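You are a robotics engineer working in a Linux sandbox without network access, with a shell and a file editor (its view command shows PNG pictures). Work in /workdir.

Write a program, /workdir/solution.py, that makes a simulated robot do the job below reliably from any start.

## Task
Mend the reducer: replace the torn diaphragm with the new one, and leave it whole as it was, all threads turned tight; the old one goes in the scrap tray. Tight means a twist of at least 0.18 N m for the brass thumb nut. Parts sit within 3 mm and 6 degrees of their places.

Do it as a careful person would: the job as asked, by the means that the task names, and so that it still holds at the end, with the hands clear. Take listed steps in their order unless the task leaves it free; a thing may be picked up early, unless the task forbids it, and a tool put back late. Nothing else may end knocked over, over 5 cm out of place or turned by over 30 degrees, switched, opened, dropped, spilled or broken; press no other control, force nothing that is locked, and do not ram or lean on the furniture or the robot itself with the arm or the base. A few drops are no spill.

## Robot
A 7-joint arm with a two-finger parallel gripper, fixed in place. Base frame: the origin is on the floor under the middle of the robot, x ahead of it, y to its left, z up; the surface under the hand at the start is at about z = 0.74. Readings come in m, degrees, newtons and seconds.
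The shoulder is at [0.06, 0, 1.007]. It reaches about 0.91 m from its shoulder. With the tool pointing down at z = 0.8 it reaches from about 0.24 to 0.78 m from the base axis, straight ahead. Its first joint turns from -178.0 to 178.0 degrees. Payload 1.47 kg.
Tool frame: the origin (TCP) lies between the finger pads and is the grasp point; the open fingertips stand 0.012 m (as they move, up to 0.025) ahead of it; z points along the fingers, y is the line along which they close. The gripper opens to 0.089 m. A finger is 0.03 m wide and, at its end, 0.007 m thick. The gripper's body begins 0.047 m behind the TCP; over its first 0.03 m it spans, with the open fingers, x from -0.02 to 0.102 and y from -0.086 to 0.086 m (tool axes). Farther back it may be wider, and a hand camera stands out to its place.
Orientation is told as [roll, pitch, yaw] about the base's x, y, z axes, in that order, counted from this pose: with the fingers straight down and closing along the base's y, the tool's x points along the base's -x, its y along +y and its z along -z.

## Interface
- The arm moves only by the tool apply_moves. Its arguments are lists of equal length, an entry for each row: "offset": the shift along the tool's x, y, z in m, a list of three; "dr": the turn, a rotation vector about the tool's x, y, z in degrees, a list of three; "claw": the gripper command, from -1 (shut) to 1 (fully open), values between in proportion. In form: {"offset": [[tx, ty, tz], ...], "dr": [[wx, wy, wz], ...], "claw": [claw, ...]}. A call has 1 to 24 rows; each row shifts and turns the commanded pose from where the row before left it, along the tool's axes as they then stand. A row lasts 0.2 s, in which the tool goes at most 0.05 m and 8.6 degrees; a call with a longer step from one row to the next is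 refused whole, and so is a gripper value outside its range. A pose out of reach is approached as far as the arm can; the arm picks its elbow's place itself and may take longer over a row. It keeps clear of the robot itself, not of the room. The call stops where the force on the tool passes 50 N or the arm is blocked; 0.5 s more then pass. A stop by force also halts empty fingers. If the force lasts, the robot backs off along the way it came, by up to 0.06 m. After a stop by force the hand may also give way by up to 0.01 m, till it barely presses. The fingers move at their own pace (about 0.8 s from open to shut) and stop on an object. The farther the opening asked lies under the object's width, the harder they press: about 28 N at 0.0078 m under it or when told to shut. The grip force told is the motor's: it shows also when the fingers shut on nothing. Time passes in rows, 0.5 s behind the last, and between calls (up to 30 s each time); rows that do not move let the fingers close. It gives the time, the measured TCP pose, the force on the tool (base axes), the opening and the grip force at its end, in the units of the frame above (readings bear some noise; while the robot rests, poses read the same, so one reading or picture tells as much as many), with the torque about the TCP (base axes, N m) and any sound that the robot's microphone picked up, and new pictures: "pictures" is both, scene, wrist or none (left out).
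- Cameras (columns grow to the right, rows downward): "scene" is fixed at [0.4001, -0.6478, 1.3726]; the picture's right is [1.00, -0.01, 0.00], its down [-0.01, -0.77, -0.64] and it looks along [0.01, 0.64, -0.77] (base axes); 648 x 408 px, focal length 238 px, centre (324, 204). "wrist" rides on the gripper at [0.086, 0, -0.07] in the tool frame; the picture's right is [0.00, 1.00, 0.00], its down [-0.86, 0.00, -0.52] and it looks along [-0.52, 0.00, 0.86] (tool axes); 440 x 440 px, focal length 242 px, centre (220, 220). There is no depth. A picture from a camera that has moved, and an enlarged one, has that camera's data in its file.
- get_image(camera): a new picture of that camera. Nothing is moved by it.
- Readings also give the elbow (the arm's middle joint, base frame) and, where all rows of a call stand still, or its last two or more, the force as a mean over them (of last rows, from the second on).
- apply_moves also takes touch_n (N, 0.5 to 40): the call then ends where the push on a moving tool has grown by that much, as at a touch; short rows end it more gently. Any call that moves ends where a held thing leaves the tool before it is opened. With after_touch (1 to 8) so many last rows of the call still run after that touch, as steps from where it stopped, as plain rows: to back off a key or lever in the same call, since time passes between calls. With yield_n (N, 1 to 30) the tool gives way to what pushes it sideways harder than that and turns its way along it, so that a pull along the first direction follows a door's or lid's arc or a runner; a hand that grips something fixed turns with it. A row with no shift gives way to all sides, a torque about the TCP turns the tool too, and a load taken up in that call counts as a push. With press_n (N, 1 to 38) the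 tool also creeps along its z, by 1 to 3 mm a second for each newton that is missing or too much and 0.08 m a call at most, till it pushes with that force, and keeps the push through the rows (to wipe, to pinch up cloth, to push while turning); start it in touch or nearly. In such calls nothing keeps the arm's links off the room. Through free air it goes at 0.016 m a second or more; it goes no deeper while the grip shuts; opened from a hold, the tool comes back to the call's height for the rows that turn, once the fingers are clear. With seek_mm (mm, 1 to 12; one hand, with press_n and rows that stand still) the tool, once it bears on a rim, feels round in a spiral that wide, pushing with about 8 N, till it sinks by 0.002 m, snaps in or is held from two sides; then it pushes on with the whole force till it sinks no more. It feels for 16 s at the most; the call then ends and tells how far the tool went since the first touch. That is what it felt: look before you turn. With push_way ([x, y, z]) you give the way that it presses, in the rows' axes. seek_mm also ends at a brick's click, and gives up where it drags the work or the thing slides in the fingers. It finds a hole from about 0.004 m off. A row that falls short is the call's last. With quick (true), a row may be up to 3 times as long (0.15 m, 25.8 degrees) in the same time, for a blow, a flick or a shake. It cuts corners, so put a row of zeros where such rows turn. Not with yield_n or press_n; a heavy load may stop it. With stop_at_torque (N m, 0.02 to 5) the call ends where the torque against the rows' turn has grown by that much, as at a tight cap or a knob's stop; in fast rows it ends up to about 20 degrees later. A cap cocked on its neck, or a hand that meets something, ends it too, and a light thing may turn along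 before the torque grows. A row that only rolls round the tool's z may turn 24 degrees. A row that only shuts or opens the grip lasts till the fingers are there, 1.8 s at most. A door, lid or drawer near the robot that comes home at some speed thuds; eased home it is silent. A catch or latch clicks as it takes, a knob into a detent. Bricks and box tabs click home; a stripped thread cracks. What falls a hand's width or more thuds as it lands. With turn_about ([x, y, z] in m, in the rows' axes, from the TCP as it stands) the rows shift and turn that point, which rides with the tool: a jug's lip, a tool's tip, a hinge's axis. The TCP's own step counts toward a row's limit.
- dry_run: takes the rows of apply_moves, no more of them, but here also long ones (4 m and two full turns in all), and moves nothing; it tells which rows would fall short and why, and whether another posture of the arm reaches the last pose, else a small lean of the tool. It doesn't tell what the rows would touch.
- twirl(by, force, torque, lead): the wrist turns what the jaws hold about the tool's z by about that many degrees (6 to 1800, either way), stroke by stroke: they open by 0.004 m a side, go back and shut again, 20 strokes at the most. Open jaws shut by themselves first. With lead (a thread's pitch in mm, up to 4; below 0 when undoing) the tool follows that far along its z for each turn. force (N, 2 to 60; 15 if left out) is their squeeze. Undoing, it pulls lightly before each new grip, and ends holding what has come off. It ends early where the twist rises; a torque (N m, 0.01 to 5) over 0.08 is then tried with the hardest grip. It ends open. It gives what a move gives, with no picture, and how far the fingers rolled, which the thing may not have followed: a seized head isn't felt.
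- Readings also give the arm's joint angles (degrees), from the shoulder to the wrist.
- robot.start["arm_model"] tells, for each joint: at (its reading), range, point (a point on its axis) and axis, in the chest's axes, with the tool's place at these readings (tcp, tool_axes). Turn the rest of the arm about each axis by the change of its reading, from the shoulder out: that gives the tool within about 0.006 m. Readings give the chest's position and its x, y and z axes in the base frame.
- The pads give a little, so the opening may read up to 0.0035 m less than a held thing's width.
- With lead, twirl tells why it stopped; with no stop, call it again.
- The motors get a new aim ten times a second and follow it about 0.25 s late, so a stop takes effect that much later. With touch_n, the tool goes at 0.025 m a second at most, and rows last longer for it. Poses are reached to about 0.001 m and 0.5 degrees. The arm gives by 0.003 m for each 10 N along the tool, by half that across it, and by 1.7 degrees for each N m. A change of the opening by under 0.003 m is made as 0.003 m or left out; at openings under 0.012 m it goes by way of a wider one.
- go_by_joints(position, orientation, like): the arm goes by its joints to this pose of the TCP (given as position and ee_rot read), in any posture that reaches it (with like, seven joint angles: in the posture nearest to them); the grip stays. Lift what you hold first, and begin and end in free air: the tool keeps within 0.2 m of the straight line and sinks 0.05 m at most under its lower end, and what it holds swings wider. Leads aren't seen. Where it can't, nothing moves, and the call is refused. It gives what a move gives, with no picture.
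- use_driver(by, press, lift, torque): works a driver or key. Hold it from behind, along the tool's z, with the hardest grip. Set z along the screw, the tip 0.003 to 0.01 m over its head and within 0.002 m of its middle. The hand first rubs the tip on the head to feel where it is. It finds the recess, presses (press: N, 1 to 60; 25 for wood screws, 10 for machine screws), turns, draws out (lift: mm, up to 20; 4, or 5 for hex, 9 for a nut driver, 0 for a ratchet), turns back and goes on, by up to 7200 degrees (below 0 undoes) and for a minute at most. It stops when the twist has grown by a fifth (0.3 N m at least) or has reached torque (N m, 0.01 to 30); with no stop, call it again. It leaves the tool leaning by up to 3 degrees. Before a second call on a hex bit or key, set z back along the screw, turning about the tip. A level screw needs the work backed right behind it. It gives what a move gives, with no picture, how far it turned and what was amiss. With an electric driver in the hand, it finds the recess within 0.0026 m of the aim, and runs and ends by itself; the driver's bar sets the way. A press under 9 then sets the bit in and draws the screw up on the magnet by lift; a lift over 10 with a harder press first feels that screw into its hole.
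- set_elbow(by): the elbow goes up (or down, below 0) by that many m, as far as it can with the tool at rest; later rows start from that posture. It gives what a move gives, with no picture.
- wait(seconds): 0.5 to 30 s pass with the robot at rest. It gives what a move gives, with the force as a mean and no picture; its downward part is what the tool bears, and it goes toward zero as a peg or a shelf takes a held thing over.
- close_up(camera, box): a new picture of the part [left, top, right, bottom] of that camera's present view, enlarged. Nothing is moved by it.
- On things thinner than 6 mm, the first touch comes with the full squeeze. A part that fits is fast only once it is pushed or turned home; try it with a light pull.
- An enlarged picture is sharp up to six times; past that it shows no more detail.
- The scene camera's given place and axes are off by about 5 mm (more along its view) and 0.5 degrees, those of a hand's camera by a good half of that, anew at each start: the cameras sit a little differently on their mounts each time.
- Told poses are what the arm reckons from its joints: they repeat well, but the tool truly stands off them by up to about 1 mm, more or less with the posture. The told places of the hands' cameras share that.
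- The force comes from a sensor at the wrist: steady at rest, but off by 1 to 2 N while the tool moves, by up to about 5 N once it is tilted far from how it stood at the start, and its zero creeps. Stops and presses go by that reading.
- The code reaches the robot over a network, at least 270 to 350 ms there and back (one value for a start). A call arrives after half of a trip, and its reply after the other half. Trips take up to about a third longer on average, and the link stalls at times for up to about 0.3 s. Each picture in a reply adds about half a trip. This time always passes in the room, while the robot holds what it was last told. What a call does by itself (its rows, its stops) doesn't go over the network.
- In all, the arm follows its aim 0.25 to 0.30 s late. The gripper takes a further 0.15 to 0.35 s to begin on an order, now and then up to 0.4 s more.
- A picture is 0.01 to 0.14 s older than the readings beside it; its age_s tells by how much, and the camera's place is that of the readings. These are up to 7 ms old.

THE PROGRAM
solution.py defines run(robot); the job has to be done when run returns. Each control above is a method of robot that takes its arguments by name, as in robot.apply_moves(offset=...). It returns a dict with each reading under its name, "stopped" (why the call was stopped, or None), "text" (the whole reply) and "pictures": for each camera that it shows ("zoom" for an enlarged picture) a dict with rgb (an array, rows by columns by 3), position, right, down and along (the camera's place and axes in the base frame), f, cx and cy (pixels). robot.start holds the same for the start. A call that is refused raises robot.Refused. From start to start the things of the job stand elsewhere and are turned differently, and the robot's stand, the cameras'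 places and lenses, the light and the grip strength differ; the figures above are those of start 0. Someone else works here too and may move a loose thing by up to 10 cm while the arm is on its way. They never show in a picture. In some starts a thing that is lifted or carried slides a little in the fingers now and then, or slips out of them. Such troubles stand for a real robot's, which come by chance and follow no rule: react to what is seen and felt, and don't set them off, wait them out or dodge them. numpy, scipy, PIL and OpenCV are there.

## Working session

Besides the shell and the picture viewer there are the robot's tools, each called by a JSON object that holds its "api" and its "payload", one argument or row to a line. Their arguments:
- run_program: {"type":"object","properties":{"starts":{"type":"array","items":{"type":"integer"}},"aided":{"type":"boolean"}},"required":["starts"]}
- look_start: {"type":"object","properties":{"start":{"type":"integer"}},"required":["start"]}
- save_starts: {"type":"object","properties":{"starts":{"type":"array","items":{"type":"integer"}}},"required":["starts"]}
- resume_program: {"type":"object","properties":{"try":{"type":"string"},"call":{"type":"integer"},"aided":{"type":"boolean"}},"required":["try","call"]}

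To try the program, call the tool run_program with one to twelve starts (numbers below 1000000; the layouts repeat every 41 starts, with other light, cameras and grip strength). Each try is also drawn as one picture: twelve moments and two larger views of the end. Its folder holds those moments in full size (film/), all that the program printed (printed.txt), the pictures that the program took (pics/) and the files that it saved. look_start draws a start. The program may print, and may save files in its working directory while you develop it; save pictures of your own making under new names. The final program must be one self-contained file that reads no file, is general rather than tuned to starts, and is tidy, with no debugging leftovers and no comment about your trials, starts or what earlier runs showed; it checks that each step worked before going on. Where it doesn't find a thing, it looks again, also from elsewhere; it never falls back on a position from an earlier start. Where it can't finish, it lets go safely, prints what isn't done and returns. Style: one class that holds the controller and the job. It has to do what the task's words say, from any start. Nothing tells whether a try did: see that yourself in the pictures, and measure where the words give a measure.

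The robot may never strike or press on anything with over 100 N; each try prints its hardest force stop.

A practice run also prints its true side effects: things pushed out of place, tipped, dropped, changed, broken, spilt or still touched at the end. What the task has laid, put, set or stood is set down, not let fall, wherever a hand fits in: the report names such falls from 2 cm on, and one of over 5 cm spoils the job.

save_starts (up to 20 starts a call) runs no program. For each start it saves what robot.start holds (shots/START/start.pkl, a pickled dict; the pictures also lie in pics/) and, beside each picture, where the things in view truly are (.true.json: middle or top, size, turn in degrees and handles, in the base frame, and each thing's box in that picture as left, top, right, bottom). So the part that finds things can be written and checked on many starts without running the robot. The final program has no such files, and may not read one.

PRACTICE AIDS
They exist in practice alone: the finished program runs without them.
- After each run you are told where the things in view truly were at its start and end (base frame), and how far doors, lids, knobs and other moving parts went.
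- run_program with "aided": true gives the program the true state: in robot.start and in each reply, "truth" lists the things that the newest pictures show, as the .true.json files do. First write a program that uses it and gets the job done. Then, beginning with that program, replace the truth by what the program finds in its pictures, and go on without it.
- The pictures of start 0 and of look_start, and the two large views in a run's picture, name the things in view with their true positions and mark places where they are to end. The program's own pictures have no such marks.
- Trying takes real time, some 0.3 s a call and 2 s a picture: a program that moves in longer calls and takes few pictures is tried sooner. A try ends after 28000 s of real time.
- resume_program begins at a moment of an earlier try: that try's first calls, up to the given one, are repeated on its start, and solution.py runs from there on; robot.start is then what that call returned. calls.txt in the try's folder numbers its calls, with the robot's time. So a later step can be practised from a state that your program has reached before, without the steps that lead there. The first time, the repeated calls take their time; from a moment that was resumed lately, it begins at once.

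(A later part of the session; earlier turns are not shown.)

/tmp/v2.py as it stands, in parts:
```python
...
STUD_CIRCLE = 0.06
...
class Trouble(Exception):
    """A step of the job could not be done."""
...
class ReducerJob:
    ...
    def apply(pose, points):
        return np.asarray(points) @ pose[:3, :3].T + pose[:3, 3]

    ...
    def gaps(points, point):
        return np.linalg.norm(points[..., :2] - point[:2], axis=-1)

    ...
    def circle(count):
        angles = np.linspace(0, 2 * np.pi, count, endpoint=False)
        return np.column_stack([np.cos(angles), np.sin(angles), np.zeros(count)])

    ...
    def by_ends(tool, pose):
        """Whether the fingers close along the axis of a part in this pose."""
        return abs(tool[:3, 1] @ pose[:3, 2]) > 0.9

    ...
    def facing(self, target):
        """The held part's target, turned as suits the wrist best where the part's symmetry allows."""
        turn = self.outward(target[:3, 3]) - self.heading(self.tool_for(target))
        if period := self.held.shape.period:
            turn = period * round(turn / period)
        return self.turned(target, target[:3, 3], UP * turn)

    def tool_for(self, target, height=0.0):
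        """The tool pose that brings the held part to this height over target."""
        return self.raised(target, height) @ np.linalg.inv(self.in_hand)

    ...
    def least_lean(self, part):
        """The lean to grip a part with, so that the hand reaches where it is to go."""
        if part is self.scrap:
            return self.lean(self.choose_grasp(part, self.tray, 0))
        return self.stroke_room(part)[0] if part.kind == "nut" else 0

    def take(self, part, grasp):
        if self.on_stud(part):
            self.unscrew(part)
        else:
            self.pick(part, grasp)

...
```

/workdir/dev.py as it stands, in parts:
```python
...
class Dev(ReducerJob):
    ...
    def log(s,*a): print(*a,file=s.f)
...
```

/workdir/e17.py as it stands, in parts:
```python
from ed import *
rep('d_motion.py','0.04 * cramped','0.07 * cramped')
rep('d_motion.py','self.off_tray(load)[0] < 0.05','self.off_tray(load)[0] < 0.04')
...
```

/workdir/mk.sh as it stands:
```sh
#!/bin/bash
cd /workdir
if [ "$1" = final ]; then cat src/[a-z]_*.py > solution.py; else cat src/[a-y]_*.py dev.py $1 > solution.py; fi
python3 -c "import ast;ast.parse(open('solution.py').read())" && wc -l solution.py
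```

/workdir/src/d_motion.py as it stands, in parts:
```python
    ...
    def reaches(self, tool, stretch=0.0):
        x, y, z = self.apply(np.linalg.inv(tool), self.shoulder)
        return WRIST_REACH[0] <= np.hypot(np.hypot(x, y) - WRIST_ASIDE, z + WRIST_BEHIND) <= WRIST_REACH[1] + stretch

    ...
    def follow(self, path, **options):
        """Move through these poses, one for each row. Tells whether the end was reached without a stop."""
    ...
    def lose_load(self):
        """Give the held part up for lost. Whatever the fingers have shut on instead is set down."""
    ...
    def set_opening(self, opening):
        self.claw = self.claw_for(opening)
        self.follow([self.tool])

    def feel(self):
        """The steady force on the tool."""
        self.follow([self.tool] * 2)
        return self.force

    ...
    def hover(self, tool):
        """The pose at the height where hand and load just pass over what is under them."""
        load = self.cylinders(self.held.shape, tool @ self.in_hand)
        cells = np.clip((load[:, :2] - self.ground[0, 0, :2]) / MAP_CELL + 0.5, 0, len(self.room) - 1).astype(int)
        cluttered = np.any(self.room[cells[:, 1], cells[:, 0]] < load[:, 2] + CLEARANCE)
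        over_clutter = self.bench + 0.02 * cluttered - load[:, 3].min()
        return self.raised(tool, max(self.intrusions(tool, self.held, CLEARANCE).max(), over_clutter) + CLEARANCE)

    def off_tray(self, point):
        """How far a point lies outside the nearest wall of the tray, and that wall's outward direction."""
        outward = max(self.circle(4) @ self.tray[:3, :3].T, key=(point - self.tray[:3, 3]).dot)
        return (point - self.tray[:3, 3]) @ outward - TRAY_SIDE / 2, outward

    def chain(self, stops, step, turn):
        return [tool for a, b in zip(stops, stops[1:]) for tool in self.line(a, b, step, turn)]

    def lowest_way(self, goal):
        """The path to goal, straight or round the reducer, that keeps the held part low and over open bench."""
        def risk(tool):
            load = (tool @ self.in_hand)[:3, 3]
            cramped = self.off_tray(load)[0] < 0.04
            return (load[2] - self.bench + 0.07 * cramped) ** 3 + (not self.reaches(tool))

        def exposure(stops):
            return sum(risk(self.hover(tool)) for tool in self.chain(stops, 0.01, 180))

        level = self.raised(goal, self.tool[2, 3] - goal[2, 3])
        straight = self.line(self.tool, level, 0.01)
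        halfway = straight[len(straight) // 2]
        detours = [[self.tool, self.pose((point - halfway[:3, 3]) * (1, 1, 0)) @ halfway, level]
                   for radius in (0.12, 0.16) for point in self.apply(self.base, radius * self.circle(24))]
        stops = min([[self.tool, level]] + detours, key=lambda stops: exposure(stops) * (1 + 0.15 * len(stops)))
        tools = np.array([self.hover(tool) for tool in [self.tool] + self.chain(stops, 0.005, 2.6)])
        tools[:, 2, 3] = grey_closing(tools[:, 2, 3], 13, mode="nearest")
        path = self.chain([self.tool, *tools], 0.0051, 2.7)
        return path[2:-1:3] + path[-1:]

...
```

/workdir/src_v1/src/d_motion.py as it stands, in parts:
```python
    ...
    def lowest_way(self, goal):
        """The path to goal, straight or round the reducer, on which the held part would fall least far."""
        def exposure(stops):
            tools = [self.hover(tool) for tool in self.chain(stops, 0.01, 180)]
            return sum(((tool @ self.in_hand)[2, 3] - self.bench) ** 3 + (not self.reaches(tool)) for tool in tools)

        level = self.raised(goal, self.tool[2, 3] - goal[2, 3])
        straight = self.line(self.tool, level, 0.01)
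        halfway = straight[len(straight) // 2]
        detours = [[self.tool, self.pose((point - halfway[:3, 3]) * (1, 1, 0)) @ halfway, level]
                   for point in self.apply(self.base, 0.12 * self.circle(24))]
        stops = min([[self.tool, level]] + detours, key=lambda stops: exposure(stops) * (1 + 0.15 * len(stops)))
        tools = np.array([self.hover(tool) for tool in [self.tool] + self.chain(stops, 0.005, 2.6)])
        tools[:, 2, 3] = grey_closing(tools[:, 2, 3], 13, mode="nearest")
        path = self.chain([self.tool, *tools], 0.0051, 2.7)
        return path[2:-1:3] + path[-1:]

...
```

```bash
cd /workdir && cat src/g_find.py src/i_parts.py; cat dev.py S.sh rt.py
```

```text
    # ---------------------------------------------------------------- the workplace

    def reducer_candidates(self, view):
        """Places within reach that look like the reducer's blue plate, best if the tray is near."""
        points, colours, seen = self.plan_view(view, np.append(self.shoulder[:2], self.bench), 0.95, MAP_CELL)
        distance = self.gaps(points, self.shoulder)
        within = (distance > 0.35) & (distance < 0.8)
        if not np.any(seen & within):
            return []
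        colours *= self.balance(colours[seen & within])
        plate, beside, tray = (
            self.ring_mean(self.tint(colours, colour), seen, inner / MAP_CELL, outer / MAP_CELL)
            for colour, inner, outer in (("blue", 0.045, 0.09), ("blue", 0.115, 0.16), ("brass", 0.12, 0.3)))
        score = (np.minimum(plate, 1.2 - plate) - 2 * beside) * np.clip(tray / 0.05, 0.3, 1) * within
        return self.peaks(score, points, 0.04, 0.15, 2)

    def face(self, bearing):
        """Take the working posture: hand down, its camera on the far side."""
        self.take_posture(self.hand(self.apply(self.pose(self.shoulder, UP * bearing), (0.42, 0, 0.07)), bearing))

    def reducer_places(self):
        """Where to look for the reducer: by the scene camera, then by sweeping the bench."""
        ahead = self.outward(self.tool[:3, 3])
        for _, point in self.reducer_candidates(self.make_view(self.robot.start["pictures"]["scene"], False)):
            if abs(self.wrap(self.outward(point) - ahead)) < 110:
                yield point
        for bearing in ahead + np.array([0, 35, 70, -35, -70]):
            self.face(bearing)
            self.travel(self.vantage(self.apply(self.pose(UP * self.bench, UP * bearing), (0.65, 0, 0)), 0.4))
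            yield from (point for _, point in self.reducer_candidates(self.look()))

    def find_reducer(self):
        for point in self.reducer_places():
            self.face(self.outward(point))
            for lean in (20, 38):  # Glare may hide a nut from one direction.
                self.travel(self.vantage(point, 0.36, lean=lean))
                self.white_balance[:] = 1
                _, colours, seen = self.plan_view(self.look(), point, 0.25, MAP_CELL)
                self.white_balance = self.balance(colours[seen])
                self.base = self.nut_triangle(self.look(point + UP * 0.07, 0.13), point)
                if self.base is not None and self.calibrate():
                    return
        raise Trouble("the reducer was not found")

    def nut_triangle(self, view, near):
        """The reducer's pose from the heads of its three nuts, or None."""
        cell, nut = 0.001, SHAPES["nut"]
        points, colours, seen = self.plan_view(view, near + UP * (NUT_HEIGHT + nut.height), 0.13, cell)
        heads = [point for _, point in self.peaks(self.spot_score(colours, seen, ["brass"], nut.radius / cell),
                                                  points, 0.3, 0.02, 6)]
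        for three in combinations(heads, 3):
            centre = np.mean(three, axis=0)
            if all(abs(self.gap(head, centre) - STUD_CIRCLE) < 0.005 for head in three):
                yaw = np.angle(sum(complex(*(head - centre)[:2]) ** 3 for head in three), deg=True) / 3
                outward = self.outward(centre)
                return self.pose(np.append(centre[:2], self.bench), UP * (outward + self.wrap(yaw - outward, 120)))
        return None

    def calibrate(self):
        """Find the reducer's exact pose and the camera's errors from views of the nuts from all round."""
        head = self.altered(SHAPES["nut"], solids=SHAPES["nut"].solids[:1])
        tops = np.array([(x, y, NUT_HEIGHT + head.height) for x, y in STUDS])
        middle, sightings = self.apply(self.base, tops.mean(axis=0)), []
        for turn, lean, distance in ((0, 25, 0.28), (0, 30, 0.17), (55, 8, 0.2), (120, 0, 0.19), (0, 0, 0.16),
                                     (-120, 0, 0.19), (-55, 8, 0.2)):
            self.travel(self.vantage(middle, distance, self.outward(middle) + turn, lean))
            view = self.look(middle, 0.09)
            for top in tops:
                guess = self.base @ self.pose(top - UP * head.height)
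                pose, share = self.fit([view], Record(kind="nut", shape=head), [guess], 0.012, STANDING)
                if share > 0.2:
                    sightings.append((view, top, self.project(view, self.apply(pose, UP * head.height))))
        spread = np.array([0.004, 0.004, 0.006, 0.006, 0.006, 0.006, 0.02, 0.02, 0.02, 0.001, 5.0])

        def placed(values):
            return self.pose(values[7:10]) @ self.base @ self.pose(turn=UP * values[10])

        def misses(values):
            result = []
            for view, top, pixel in sightings:
                self.seat_camera(view, values[:7])
                point = self.apply(placed(values), top)
                result.extend((self.project(view, point) - pixel) * np.linalg.norm(point - view.eye) / view.f)
            return np.append(np.divide(result, 0.0003), values / spread)

        if len(sightings) < 12:
            return False
        solution = least_squares(misses, np.zeros(11), x_scale=spread, loss="soft_l1", f_scale=1.5)
        if np.median(abs(solution.fun)) > 2:
            return False
        self.mount, self.base = solution.x[:7], placed(solution.x)
        self.bench = self.base[2, 3]
        return True

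    def map_bench(self, view):
        """Record which of the bench that this view shows is bare."""
        self.ground, colours, seen = self.plan_view(view, self.base[:3, 3], 0.45, MAP_CELL)
        if self.bare is None:
            self.bare = np.zeros_like(seen)
        seen = cv2.erode(np.uint8(seen), np.ones((5, 5))) > 0
        level = np.log(colours + 10)
        contrast = cv2.morphologyEx(level, cv2.MORPH_GRADIENT, np.ones((3, 3))).max(axis=-1)
        smooth = cv2.GaussianBlur(level, (0, 0), 0.8)
        green, yellow = smooth @ (-0.5, 1, -0.5), smooth @ (1, 0, -1)
        self.bare[seen] = ((abs(green) < 0.04) & (abs(yellow) < 0.3) & (contrast < 0.25))[seen]
        self.room = cv2.distanceTransform(np.uint8(self.bare), cv2.DIST_L2, 5) * MAP_CELL

    def survey_bench(self):
        outward = self.pose(self.base[:3, 3], UP * self.outward(self.base[:3, 3]))
        for ahead in (0.06, -0.16):
            self.travel(self.vantage(self.apply(outward, (ahead, 0, 0)), 0.38))
            view = self.look()
            self.map_bench(view)
            self.tray = self.tray_in(view) if self.tray is None else self.tray
        self.find_tray()

    def free_place(self, part):
        """A bare place for a part between the robot and the reducer, with room for the hand."""
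        room = self.room.copy()
        for other in self.parts:
            for pose in (other.pose, other.place):
                if other is not part and pose is not None:
                    room = np.minimum(room, self.gaps(self.ground, pose[:3, 3]) - other.shape.radius)
        room -= part.shape.radius
        wanted = 0.02 if part.shape.radius > 0.05 else 0.04
        from_reducer, from_robot = self.gaps(self.ground, self.base[:3, 3]), self.gaps(self.ground, self.shoulder)
        allowed = (room > 0.55 * wanted) & (from_robot > 0.32) & (from_robot < 0.62)
        allowed &= (from_reducer > 0.2) & (from_reducer < 0.345 - part.shape.radius)
        if not allowed.any():
            if part.place is None:
                raise Trouble(f"there is no room to put the {part.name} down")
            return part.place
        cost = from_reducer + 0.2 * from_robot + 5 * np.maximum(wanted - room, 0)
        if self.apply(np.linalg.inv(self.base), part.home[:3, 3])[0] > STUD_CIRCLE / 2:
            cost -= 0.5 * self.gaps(self.ground, self.tray[:3, 3])  # The far nut goes round the open side.
        return self.pose(self.ground[allowed][cost[allowed].argmin()])

    def tray_in(self, view):
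        """The pose of the scrap tray's floor if the view shows its whole rim, else None."""
        cell = 0.002
        points, colours, seen = self.plan_view(view, self.base[:3, 3] + UP * TRAY_HEIGHT, 0.5, cell)
        yellow = np.uint8(binary_fill_holes((self.tint(colours, "brass") > 0.5) & seen))
        for size in (31, 3):  # The coarser cut parts the tray from a nut that lies against it.
            patches = cv2.morphologyEx(yellow, cv2.MORPH_OPEN, self.disc(size))
            for contour in cv2.findContours(patches, cv2.RETR_EXTERNAL, cv2.CHAIN_APPROX_SIMPLE)[0]:
                middle, sides, yaw = cv2.minAreaRect(contour)
                if all(abs(side * cell - TRAY_SIDE) < 0.02 for side in sides):
                    position = points[0, 0] + np.append(np.multiply(middle, cell), TRAY_FLOOR - TRAY_HEIGHT)
                    return self.pose(position, UP * yaw)
        return None

    def search_points(self, last_pose):
        """Where to aim the camera in search of a thing: its last place first, then all round the reducer."""
        outward = self.pose(self.base[:3, 3], UP * self.outward(self.base[:3, 3]))
        points = list(self.apply(outward, [(x, y, 0) for x in (0.05, -0.2) for y in (0.2, 0, -0.2)]))
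        if last_pose is None:
            return points
        last = np.append(last_pose[:2, 3], self.bench)
        return [last] + sorted(points, key=lambda point: self.gap(point, last))

    def find_tray(self):
        for point in self.search_points(self.tray):
            for _ in range(3):
                self.travel(self.vantage(point, 0.36))
                tray = self.tray_in(self.look())
                if tray is None:
                    break
                self.tray = tray
                if self.gap(tray[:3, 3], point) < 0.03:
                    return
                point = tray[:3, 3]
        raise Trouble("the scrap tray was not found")

    # ---------------------------------------------------------------- finding parts

    def add_part(self, name, kind, colour, home, lead=0.0, under=None):
        """A part of the job. Its home is on the part under it, over pins that begin lead above that."""
        home = self.base @ self.pose(home)
        part = Record(name=name, kind=kind, shape=SHAPES[kind], colour=colour, home=home, lead=lead, under=under,
                      pose=home, place=None, astray=False, grip_opening=0.0, blocked=[])
        self.parts.append(part)
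        return part

    def on_stack(self, part):
        return self.gap(part.pose[:3, 3], self.base[:3, 3]) < 0.03

    def middle(self, part, pose=None):
        return self.apply(part.pose if pose is None else pose, UP * part.shape.height / 2)

    @staticmethod
    def colours(part):
        return [part.colour] + ["brass"] * (part.kind == "seat with spring")

    def has_colour(self, views, part, pose):
        """Whether the part's silhouette stands out by its colour in one of the views; another may show only glare."""
        shape, to_part = part.shape, np.linalg.inv(pose)
        steps = np.linspace(-1, 1, 50) * (np.hypot(shape.radius, shape.height / 2) + 0.006)
        for view in views:
            grid = self.middle(part, pose) + np.stack(np.meshgrid(steps, steps), axis=-1) @ view.axes[:2]
            beyond, eye = self.apply(to_part, 2 * grid - view.eye), self.apply(to_part, view.eye)
            inside, rim, near = (self.hidden(shape, beyond, eye, margin) & self.in_sight(view, grid, shape)
                                 for margin in (-0.0005, 0.0015, 0.005))
            if inside.any() and (around := near & ~rim).any():
                rgb = self.sample(view.rgb, self.project(view, grid))
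                bench = max(np.median(rgb[around]), USUAL_BRIGHTNESS)
                patch = np.max([self.tint(rgb, colour, bench) for colour in self.colours(part)], axis=0)
                if patch[inside].mean() - 0.5 * patch[around].mean() > 0.3:
                    return True
        return False

    def lowest(self, part, pose):
        return self.cylinders(part.shape, pose)[:, 3].min()

    def others(self, part):
        """The other parts whose places are known."""
        return [other for other in self.parts
                if other.name != part.name and other.pose is not None and not other.astray]

    def is_taken(self, part, pose):
        """Whether another part is where this one would be in this pose, so that it was mistaken for it."""
        others = self.others(part)
        if part.shape.period:
            return any(self.gap(other.pose[:3, 3], pose[:3, 3]) < 0.006
                       for other in others if other.shape.period and not self.on_stack(other))
        x, y, radius, _, top = np.transpose([self.cylinders(other.shape, other.pose)[0] for other in others])
        over = self.gaps(np.column_stack([x, y]), self.middle(part, pose)) < radius + 0.002
        return np.any(over & (top > self.lowest(part, pose) + 0.003))

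    def measure(self, part, lean):
        """Locate a part that stands near its last pose, from above and aslant. Returns the grasp, or None."""
        shape = part.shape
        self.travel(self.vantage(self.middle(part), 0.2), FULL_OPENING)
        views = [self.look(self.middle(part), shape.radius + 0.03)]
        turns = range(-60, 60, 3) if shape.period else [0]
        guesses = [self.slid(self.upright(part.pose, turn), views[0].eye, rise)
                   for turn in turns for rise in (-0.01, 0, 0.01)]
        pose, share = self.fit(views, part, guesses, 0.015, STANDING)
        if share < LEAST_SHARE:
            return None
        last, part.pose = part.pose, pose
        grasp = self.approach(part, lean)
        views.append(self.look(self.middle(part), shape.radius + 0.02))
        guesses = [self.slid(part.pose, views[0].eye, rise) for rise in np.arange(-0.012, 0.016, 0.0015)]
        pose, share = self.settle(views, part, *self.fit(views, part, guesses, 0.001, LOOSE))
        if share < shape.sure or not self.has_colour(views, part, pose) or self.is_taken(part, pose):
            part.pose = last
            return None
        part.pose = pose
        better = self.choose_grasp(part, pose, lean)
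        return better if better[:3, 1] @ grasp[:3, 1] > 0.99 else self.approach(part, lean)

    def settle(self, views, part, pose, share):
        """A fitted pose and its share, made upright if its tilt is within the error of the fit."""
        if share and self.tilt(pose) < (1.5 if part.shape.period else 5):
            pose, upright_share = self.fit(views, part, [self.upright(pose)], 0, STANDING)
            share = max(share, upright_share)
        return pose, share

    def behind(self, view, point):
        """The point of the bench that a view shows behind this one."""
        return self.slid(self.pose(point), view.eye, self.bench - point[2])[:3, 3]

    def candidates(self, view, part):
        """Points of the bench, within reach, before which the view shows a patch like the part; likeliest first."""
        radius, cell = part.shape.solids[0][2], 0.002
        points, plan, seen = self.plan_view(view, self.base[:3, 3], 0.5, cell)
        score = self.spot_score(plan, seen, self.colours(part), 1.1 * radius / cell)
        from_robot = self.gaps(points, self.shoulder)
        score *= (from_robot > 0.24) & (from_robot < 0.85) & (self.gaps(points, self.base[:3, 3]) < 0.46)
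        if "brass" in self.colours(part) and self.tray is not None:
            over_tray = self.apply(np.linalg.inv(self.tray), points + (view.eye - points) * 0.06)
            score *= abs(over_tray[..., :2]).max(axis=-1) > TRAY_SIDE / 2
        for other in self.others(part):
            if not self.on_stack(other):
                score *= self.gaps(points, self.behind(view, self.middle(other))) > 0.02
        found = self.peaks(score, points, 0.12, 1.5 * radius, 12)
        if part.pose is not None:
            found.sort(key=lambda entry: self.gap(entry[1], part.pose[:3, 3]) / 0.3 - entry[0])
        return [point for _, point in found]

    def tumbles(self, view, part, point):
        """The poses on the line of sight to a point of the bench that match best, however the part lies."""
        shape = part.shape
        turns = [np.zeros(3)]
        for tilt in np.arange(22.5, 160, 22.5) if shape.topples else range(9, TOPPLED, 9):
            turns += list(tilt * self.circle(int(np.ceil(28 * np.sin(np.radians(tilt))))))
        highest = 0.115 if self.gap(point, self.base[:3, 3]) < 0.16 else 0.04
        spots = [self.slid(self.pose(point), view.eye, rise)
                 for rise in np.arange(0.002, highest, 0.012 if shape.period else 0.02)]
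        centred = self.pose(-UP * np.mean(shape.solids[0][3:]))
        guesses = [spot @ self.pose(turn=turn) @ centred for spot in spots for turn in turns]
        image = self.edge_image(view, part, spots[0])
        return [pose for _, pose in self.match(view, image, part, guesses, 0.4 * shape.radius + 0.006, True)[:24]]

    def core(self, part):
        """The part without what is off its axis, and with its brass as a patch: it is found so in any pose."""
        shape = part.shape
        solids, bores = ([ring for ring in rings if ring[:2] == (0, 0)] for rings in (shape.solids, shape.bores))
        blot = shape.blot or part.colour == "brass"
        return self.altered(part, shape=self.altered(shape, solids=solids, bores=[] if blot else bores, blot=blot))

    def resolve(self, views, part, point):
        """The pose and share of a part that lies anyhow before a point of the bench, from two views."""
        shape, core = part.shape, self.core(part)
        guesses = [self.slid(pose, views[0].eye, rise)
                   for pose in self.tumbles(views[0], core, point) for rise in np.arange(-0.018, 0.019, 0.006)]
        pose, _ = self.fit(views, core, guesses, 0.002, TUMBLED)
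        if pose is None:
            return None, 0.0
        yaw = self.bearing((self.base if part.pose is None else part.pose)[:3, 0]) - self.bearing(pose[:3, 0])
        guesses = [pose @ self.pose(turn=UP * (yaw + turn)) for turn in (range(-60, 60, 2) if shape.period else [0])]
        if shape.topples:
            centre = UP * np.mean(shape.solids[0][3:])
            ends = [self.turned(self.pose(), centre, (flip, 0, 0)) for flip in (0, 180)]
            guesses = [pose @ end @ self.turned(self.pose(), centre, tip)
                       for end in ends for tip in [np.zeros(3), *15 * self.circle(6)]]
        guesses = [guess for guess in guesses if self.lowest(part, guess) > self.bench - 0.005
                   and (part.kind != "spring" or self.tilt(guess) <= 90)]
        return self.settle(views, part, *self.fit(views, part, guesses, 0.001, LOOSE))

    def examine(self, part, point):
        """The pose of the part if it lies, in whatever way, in line with a point of the bench; else None."""
        shape, core = part.shape, self.core(part)
        view = self.look(point, 1.3 * shape.radius + 0.035)
        pose, share = self.fit([view], core, self.tumbles(view, core, point), 0.001, TUMBLED)
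        if share < 0.9 * LEAST_SHARE or not self.has_colour([view], part, pose):
            return None
        centre = self.apply(pose, UP * np.mean(shape.solids[0][3:]))
        away = self.gap(centre, self.base[:3, 3])
        above = self.vantage(centre + UP * 0.02, 0.22 if away < 0.3 else 0.36)  # Tall things may stand far out.
        side = above[:3, 1] @ (centre - self.base[:3, 3]) * (1 if away < 0.15 else -1)
        aside = above[:3, 1] * np.copysign(0.13, side)
        distance, outward = self.off_tray(centre)
        if abs(distance) < 0.04:  # Seen along the tray's wall, the part stands out from it.
            along = np.cross(UP, outward)
            aside = along * np.copysign(0.12, along @ (self.shoulder - centre))
        views = []
        for tool in (above, self.pose(aside) @ above):
            self.travel(tool)
            views.append(self.look(centre, shape.radius + 0.04))
        pose, share = self.resolve(views, part, self.behind(views[0], centre))
        if share < shape.sure or not self.has_colour(views, part, pose) or self.is_taken(part, pose):
            return None
        over_bench = self.lowest(part, pose) - self.bench
        return self.raised(pose, -over_bench) if over_bench < 0.004 * shape.topples else pose

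    def locate(self, part, lean=0.0):
        """Find a part wherever it is. Returns the pose to grip it in, with the open hand over it."""
        stands = part.pose is not None and not part.astray and self.tilt(part.pose) < 8
        if stands and (grasp := self.measure(part, lean)) is not None:
            return grasp
        for aim in self.search_points(part.pose):
            lookout = self.vantage(aim, 0.33)
            self.travel(lookout, FULL_OPENING)
            view = self.look()
            self.map_bench(view)
            kinds = [part.kind] + ["seat"] * (part.kind == "seat with spring")
            for point, kind in product(self.candidates(view, part)[:6], kinds):
                if self.gap(self.tool[:3, 3], lookout[:3, 3]) > 0.01:
                    self.travel(lookout)
                pose = self.examine(self.altered(part, kind=kind, shape=SHAPES[kind]), point)
                if pose is not None:
                    part.kind, part.shape, part.pose, part.astray = kind, SHAPES[kind], pose, False
                    return self.approach(part, lean)
        raise Setback(f"the {part.name} was not found")

    def sits_at(self, part, pose, within=0.0022):
        miss = part.pose[:3, 3] - pose[:3, 3]
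        return np.hypot(*miss[:2]) < within and abs(miss[2]) < min(within, 0.004) and self.tilt(part.pose) < 3


import pickle, sys, time, traceback
TN={'nut':'brass thumb nut','cover':'reducer cover','spring':'reducer spring','seat':'spring seat','seat with spring':'spring seat'}
class Spy:
    def __init__(s,robot,log): s.r=robot; s.log=log; s.start=robot.start; s.Refused=robot.Refused; s.n=0; s.truth=None; s.t=0
    def __getattr__(s,name):
        def call(**k):
            o=getattr(s.r,name)(**k); s.n+=1
            if o.get('truth') is not None: s.truth=o['truth']
            if 'position' in o:
                s.last=o
                s.t=o['t']; f=sys._getframe(1); st=[]
                while f and len(st)<2:
                    if f.f_code.co_name not in('follow','move','set_opening'): st.append(f.f_code.co_name)
                    f=f.f_back
                ex={a:b for a,b in o.items() if not a.startswith(('joints allow','stopped in')) and a not in('mean force','t','position','ee_rot','ft_force','moment','width','grip_force','joint angles','stopped','text','pictures','truth','elbow','chest position','chest axes','arm_model')}
                s.log('  M%d t%.0f %s p%s r%s F%s Mz%.2f w%.4f g%.0f j%s %s %s'%(s.n,o['t'],'<'.join(st),o['position'],o['ee_rot'],o['ft_force'],o['moment'][2],o['width'],o['grip_force'],[int(o['joint angles'][i]) for i in (2,4,6)],'STOP '+o['stopped'][:60] if o['stopped'] else '','EXTRA '+str(ex)[:200] if ex else ''))
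            return o
        return call
def r1(v,k=1000): return np.round(np.array(v,float)*k,1).tolist()
class Dev(ReducerJob):
    def __init__(s,robot):
        s.f=open('log.txt','w',buffering=1); s.k=0
        super().__init__(Spy(robot,s.log))
    def log(s,*a): print(*a,file=s.f)
    def true(s,part,pose):
        name=TN.get(part.kind) or ('diaphragm' if part.colour=='red' else 'torn diaphragm')
        ts=[t for t in s.robot.truth or [] if t['name']==name]
        if not ts: return ''
        best=None
        for t in ts:
            for k in (0,120,240):
                c=s.apply(pose@s.pose(turn=UP*k),[.0128 if part.shape.period else 0,0,.0075 if 'seat' in part.kind else part.shape.height/2]); d=c-t['centre']
                if best is None or np.linalg.norm(d)<np.linalg.norm(best[0]): best=(d,t,k)
        d,t,k=best
        return 'ERR %s'%r1(s.pose(turn=-UP*s.heading(s.tool))[:3,:3]@d)+(' yaw %.1f'%s.wrap(s.bearing(pose[:3,0])+k-t['yaw']-90) if part.shape.period else '')+' ttilt %s z%s'%(t['tilt'],t['foot_top_z'])
    def fit(s,views,part,guesses,reach,slack,frame=None):
        t0=time.process_time(); pose,share=super().fit(views,part,guesses,reach,slack,frame); s.k+=1
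        if pose is None: return pose,share
        who=sys._getframe(1).f_code.co_name
        txt='F%d %s %s sh %.2f p%s tilt %.1f %s cpu%.1f'%(s.k,who,part.kind,share,r1(pose[:3,3]),s.tilt(pose),s.true(part,pose),time.process_time()-t0)
        if frame is not None and s.held:
            a=np.linalg.inv(s.tool)@pose; b=UP*part.shape.band
            txt+=' band %s d %s rot %s'%(r1(s.apply(a,b)),r1(s.apply(a,b)-s.apply(s.in_hand,b)),r1(Rotation.align_vectors((a[:3,:3]@s.in_hand[:3,:3].T).T,np.eye(3))[0].as_rotvec(degrees=True),1))
        s.log(txt)
        if who!='calibrate' or s.k%3==0:
            vs=[{**vars(v),'rgb':cv2.imencode('.png',np.clip(v.rgb*.8+.5,0,255).astype(np.uint8))[1],'load':v.load and (vars(v.load[0]),v.load[1])} for v in views]
            pickle.dump(dict(views=vs,kind=part.kind,colour=getattr(part,'colour','brass'),guesses=guesses,reach=reach,slack=slack,frame=frame,pose=pose,share=share,truth=s.robot.truth,who=who,in_hand=s.in_hand,base=s.base),open('F%03d.pkl'%s.k,'wb'))
        return pose,share
    def is_taken(s,part,pose):
        r=super().is_taken(part,pose)
        if r: s.log('TAKEN',part.name)
        return r
    def has_colour(s,view,part,pose):
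        r=super().has_colour(view,part,pose)
        if not r: s.log('NOCOLOUR',part.name)
        return r
    def lose_load(s):
        part=s.held; s.note(s.robot.wait(seconds=2)); s.robot.get_image(camera='scene'); p=s.tool@s.in_hand
        s.log('SLIP c%d'%s.robot.n,part.name,'at',r1(s.apply(np.linalg.inv(s.base),p[:3,3])),s.true(part,p),'w',s.opening); super().lose_load()
    def tighten(s,nut):
        def yaw():
            t=[t for t in s.robot.get_image(camera='wrist').get('truth') or [] if t['name']=='brass thumb nut' and s.gap(t['centre'],nut.home[:3,3])<.01]
            return t[0]['yaw'] if t else None
        super().tighten(nut); s.log('YAW',nut.name,yaw(),'lean',s.stroke_room(nut)[0])
    def calibrate(s):
        r=super().calibrate(); s.log('CAL',r,r1(s.mount[:3]),r1(s.mount[3:6],57.3),r1(s.mount[6],100),'base',r1(s.base[:3,3]),'r %.3f'%s.gap(s.base[:3,3],s.shoulder)); return r
    def attempt(s,method,arguments,**k):
        s.log('STEP',method.__name__,arguments.name,'call',s.robot.n,'t',s.robot.t)
        def m(*a):
            try: return method(*a)
            except Trouble as e: s.log('SETBACK',e,'call',s.robot.n); raise
        return super().attempt(m,arguments,**k)
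def run(robot):
    j=Dev(robot)
    try: j.run()
    except Exception: j.log(traceback.format_exc()); print(traceback.format_exc()[-900:])
    j.log('END t',j.robot.t)
#!/bin/bash
# summary of a run
for d in /workdir/runs/$1_*; do echo "== $(basename $d) $(grep ^CAL $d/log.txt | sed 's/.* r /r /' | tr '\n' ' ') $(grep ^END $d/log.txt) nocol:$(grep -c NOCOL $d/log.txt) examine:$(grep -c ' examine ' $d/log.txt) low:$(grep -E '^F[0-9]+ (measure|settle) (nut|cover|seat|spring)' $d/log.txt | grep -E 'sh 0\.[0-5]' | cut -d' ' -f1 | tr '\n' ' ')"; grep -E "^(SETBACK|SLIP|DROP|Trace)" $d/log.txt | grep -v "slipped out" | sed 's/ERR \[[^]]*\]//; s/ thumb nut//' | cut -c1-150; done
from gm import *
import time
for s in (0,20,5,12,19,25):
    J=world(s)
    for k in (0,):
      for py in (-.1,0,.12):
        nut=J.parts[k]; lean=J.least_lean(nut); p=J.raised(nut.home,.014)
        J.tool=J.grasp_pose(nut,p,J.outward(p[:3,3])+(60 if lean else 135),lean); J.held=nut; J.in_hand=np.linalg.inv(J.tool)@p
        J.ground=np.zeros((181,181,3))+J.base[:3,3]-(.45,.45,0); J.room=np.ones((181,181))
        goal=J.tool_for(J.facing(J.base@J.pose((-.19,py,0))),.014); t=time.process_time()
        path=J.lowest_way(goal); L=[(t_@J.in_hand)[:3,3] for t_ in path]; P=[J.apply(np.linalg.inv(J.base),l) for l in L]
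        print(s,k,py,'cpu%.1f'%(time.process_time()-t),'tray %.3f'%min(J.off_tray(l)[0] for l in L),[tuple(int(v*1000) for v in q) for q in P[::max(1,len(P)//6)]])
```

```bash
cd /workdir && ls runs | sed 's/_start.*//' | sort | uniq -c | tail -22; ./S.sh 040 | cut -c1-200 | head -150
```

```text
      2 019
      6 020
      4 021
      4 022
      4 023
      4 024
      4 025
      6 026
      4 027
      6 028
      1 029
      1 030
      5 031
      8 032
      4 033
      9 034
     11 035
     12 036
      6 037
      5 038
      2 039
     10 040
== 040_start1 r 0.658  END t 870.6 nocol:0 examine:8 low:
SLIP c159 far at [56.9, 34.6, 73.8]  ttilt 0 z[0.805, 0.83] w 0.0
SLIP c224 far at [-146.2, 123.7, 30.4]  ttilt 180 z[0.74, 0.765] w 0.0
SLIP c290 far at [56.0, 48.1, 65.8]  ttilt 0 z[0.805, 0.83] w 0.0
== 040_start14 r 0.601  END t 4199.3 nocol:34 examine:392 low:
SLIP c116 far at [74.3, 95.8, 43.9]  ttilt 0 z[0.805, 0.83] w 0.0
SETBACK the far was not found call 280
SETBACK the far was not found call 450
SETBACK the far was not found call 599
SETBACK the far was not found call 755
SETBACK the far was not found call 884
SETBACK the far was not found call 1049
SETBACK the far was not found call 1193
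SETBACK the far was not found call 1345
SETBACK the far was not found call 1500
SETBACK the far was not found call 1669
== 040_start20 r 0.650  END t 4449.4 nocol:35 examine:391 low:
SLIP c159 far at [52.2, 77.6, 55.4]  ttilt 0 z[0.805, 0.83] w 0.0
SETBACK the far was not found call 315
SETBACK the far was not found call 475
SETBACK the far was not found call 629
SETBACK the far was not found call 781
SETBACK the far was not found call 939
SETBACK the far was not found call 1083
SETBACK the far was not found call 1232
SETBACK the far was not found call 1380
SETBACK the far was not found call 1530
SETBACK the far was not found call 1680
== 040_start23 r 0.652  END t 950.2 nocol:0 examine:8 low:
SLIP c168 far at [-19.7, 144.9, 29.0]  ttilt 90 z[0.736, 0.77] w 0.0
DROP ends call 183
SLIP c231 far at [54.6, 48.8, 68.3]  ttilt 0 z[0.805, 0.83] w 0.0
SLIP c323 far at [57.2, 20.1, 82.2]  ttilt 0 z[0.805, 0.83] w 0.0
== 040_start3 r 0.650  END t 696.1 nocol:0 examine:5 low:
SLIP c158 far at [50.2, 87.1, 55.8]  ttilt 0 z[0.805, 0.83] w 0.0
SLIP c200 far at [-128.2, 134.2, 16.2]  ttilt 1 z[0.74, 0.765] w 0.0
SLIP c244 far at [60.9, 52.2, 64.3]  ttilt 6 z[0.739, 0.768] w 0.0
SETBACK the fingers missed the far call 261
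== 040_start30 r 0.650  END t 4264.5 nocol:21 examine:387 low:
SLIP c158 far at [52.3, 74.4, 54.6]  ttilt 0 z[0.805, 0.83] w 0.0
SETBACK the far was not found call 313
SETBACK the far was not found call 460
SETBACK the far was not found call 612
SETBACK the far was not found call 765
SETBACK the far was not found call 922
SETBACK the far was not found call 1064
SETBACK the far was not found call 1211
SETBACK the far was not found call 1360
SETBACK the far was not found call 1508
SETBACK the far was not found call 1660
== 040_start33 r 0.680  END t 775.4 nocol:0 examine:4 low:
SLIP c174 far at [-71.4, 133.0, 27.9]  ttilt 0 z[0.74, 0.765] w 0.0
SLIP c216 far at [-10.3, 145.1, 19.0]  ttilt 90 z[0.738, 0.768] w 0.0
DROP ends call 231
DROP held
== 040_start37 r 0.675  END t 2242.7 nocol:14 examine:190 low:
SLIP c166 far at [54.3, 62.5, 56.1]  w 0.0
SETBACK the far is out of reach call 244
SETBACK the far is out of reach call 311
SETBACK the far is out of reach call 382
SETBACK the far is out of reach call 453
SETBACK the far is out of reach call 525
SETBACK the far is out of reach call 598
SETBACK the far is out of reach call 669
SETBACK the far is out of reach call 736
SETBACK the far is out of reach call 803
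SETBACK the far is out of reach call 875
== 040_start7 r 0.632  END t 944.6 nocol:0 examine:15 low:F90 
SLIP c117 far at [52.2, 19.9, 76.9]  ttilt 0 z[0.805, 0.83] w 0.0
SLIP c181 far at [44.8, 41.1, 74.2]  ttilt 0 z[0.805, 0.83] w 0.0
DROP held
SETBACK the arm was stopped on its way
SLIP c311 far at [-199.1, 20.3, 167.3]  ttilt 0 z[0.805, 0.83] w 0.0
DROP ends call 325
== 040_start9 r 0.619  END t 3862.4 nocol:3 examine:352 low:F164 F320 
SLIP c120 far at [-37.9, 141.1, 31.6]  w 0.0
SLIP c184 far at [-23.6, 116.0, 40.9]  ttilt 8 z[0.739, 0.769] w 0.0
SLIP c229 far at [48.8, 45.1, 71.9]  ttilt 0 z[0.805, 0.83] w 0.0
DROP ends call 245
SLIP c249 far at [203.3, -15.0, 42.3]  ttilt 90 z[0.737, 0.768] w 0.0
SETBACK the far was not found call 397
SETBACK the far was not found call 531
SETBACK the far was not found call 674
SETBACK the far was not found call 825
SETBACK the far was not found call 976
SETBACK the far was not found call 1116
SETBACK the far was not found call 1260
SETBACK the far was not found call 1392
SETBACK the far was not found call 1522
```

```bash
cd /workdir && cat ed.py && cat > e20.py <<'EOF'
import re
def sub(f,a,b):
    s=open('src/'+f).read(); assert s.count(a)==1,(f,a); open('src/'+f,'w').write(s.replace(a,b))
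sub('d_motion.py','''        """The path to goal, straight or round the reducer, that keeps the held part low and over open bench."""
        def risk(tool):
            load = (tool @ self.in_hand)[:3, 3]
            cramped = self.off_tray(load)[0] < 0.04
            return (load[2] - self.bench + 0.07 * cramped) ** 3 + (not self.reaches(tool))

        def exposure(stops):
            return sum(risk(self.hover(tool)) for tool in self.chain(stops, 0.01, 180))
''','''        """The path to goal, straight or round the reducer, on which the held part would fall least far."""
        def exposure(stops):
            tools = [self.hover(tool) for tool in self.chain(stops, 0.01, 180)]
            return sum(((tool @ self.in_hand)[2, 3] - self.bench) ** 3 + (not self.reaches(tool)) for tool in tools)
''')
sub('d_motion.py','for radius in (0.12, 0.16) for point in self.apply(self.base, radius * self.circle(24))]','for point in self.apply(self.base, 0.12 * self.circle(24))]')
sub('g_find.py','''        if self.apply(np.linalg.inv(self.base), part.home[:3, 3])[0] > STUD_CIRCLE / 2:
            cost -= 0.5 * self.gaps(self.ground, self.tray[:3, 3])  # The far nut goes round the open side.
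''','')
EOF
python3 e20.py && cat > px3.py <<'EOF'


class Stress(Dev):
    arm=0; nf=0
    def carry(s,goal):
        if s.arm and s.held.name in s.names:
            path=s.lowest_way(goal)[:-1]
            if len(path)>3:
                s.arm-=1
                w=np.array([(t@s.in_hand)[2,3]-s.bench for t in path]).clip(.002); k=s.rng.choice(len(path),p=w/w.sum())
                s.follow(path[:k+1],touch_n=8); c=s.claw; s.set_opening(s.opening+.008); s.feel(); s.claw=c; s.follow([s.tool]); s.log('DROP held'); s.held.grip_opening and s.lose_load()
        super().carry(goal)
    def locate(s,part,lean=0.):
        try: r=super().locate(part,lean); s.nf=0; return r
        except Setback as e:
            s.nf+=('not found' in str(e) or 'out of reach' in str(e))
            if s.nf>=2: raise Trouble('GIVEUP '+str(e))
            raise
    def grip(s,part):
        if s.by_ends(s.tool,part.pose): s.log('DROP ends call',s.robot.n)
        super().grip(part)
    def steps(s):
        full=super().steps(); s.rng=np.random.default_rng(int(round(s.base[0,3]*20))*1000+int(round(s.base[1,3]*20))+SEED*100000)
        n0,n1,n2,old,new,seat,spring,cover=s.parts
        def arm(p): s.arm=1; s.names=[p.name]
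        def lose(p):
            arm(p)
            try:
                s.take(p,s.locate(p,s.least_lean(p))); s.carry(s.tool_for(s.facing(p.home),.021))
            except Setback as e: s.log('SETBACK',e)
        n=s.parts[K]
        return [full[0],('take off',s.remove,n)]+[('lose',lose,n),('take off',s.remove,n)]*N
Dev=Stress
K=0; N=3; SEED=5
EOF
./mk.sh px3.py
```

```text
import re
def rep(f,a,b,n=1):
    p='/workdir/src/'+f if not f.startswith('/') else f; s=open(p).read()
    assert a in s,(f,a); open(p,'w').write(s.replace(a,b) if n==0 else s.replace(a,b,n))
def meth(f,name,new):
    p='/workdir/src/'+f; s=open(p).read()
    m=re.search(r'(    @staticmethod\n)?    def %s\(.*?(?=\n    @staticmethod\n|\n    def |\n    # -----|\Z)'%name,s,re.S); assert m,name
    new=new.strip('\n')
    s=s[:m.start()]+(new+'\n' if new else '')+s[m.end()+(0 if new else 1):]; open(p,'w').write(s.rstrip('\n')+'\n')
1811 solution.py
```

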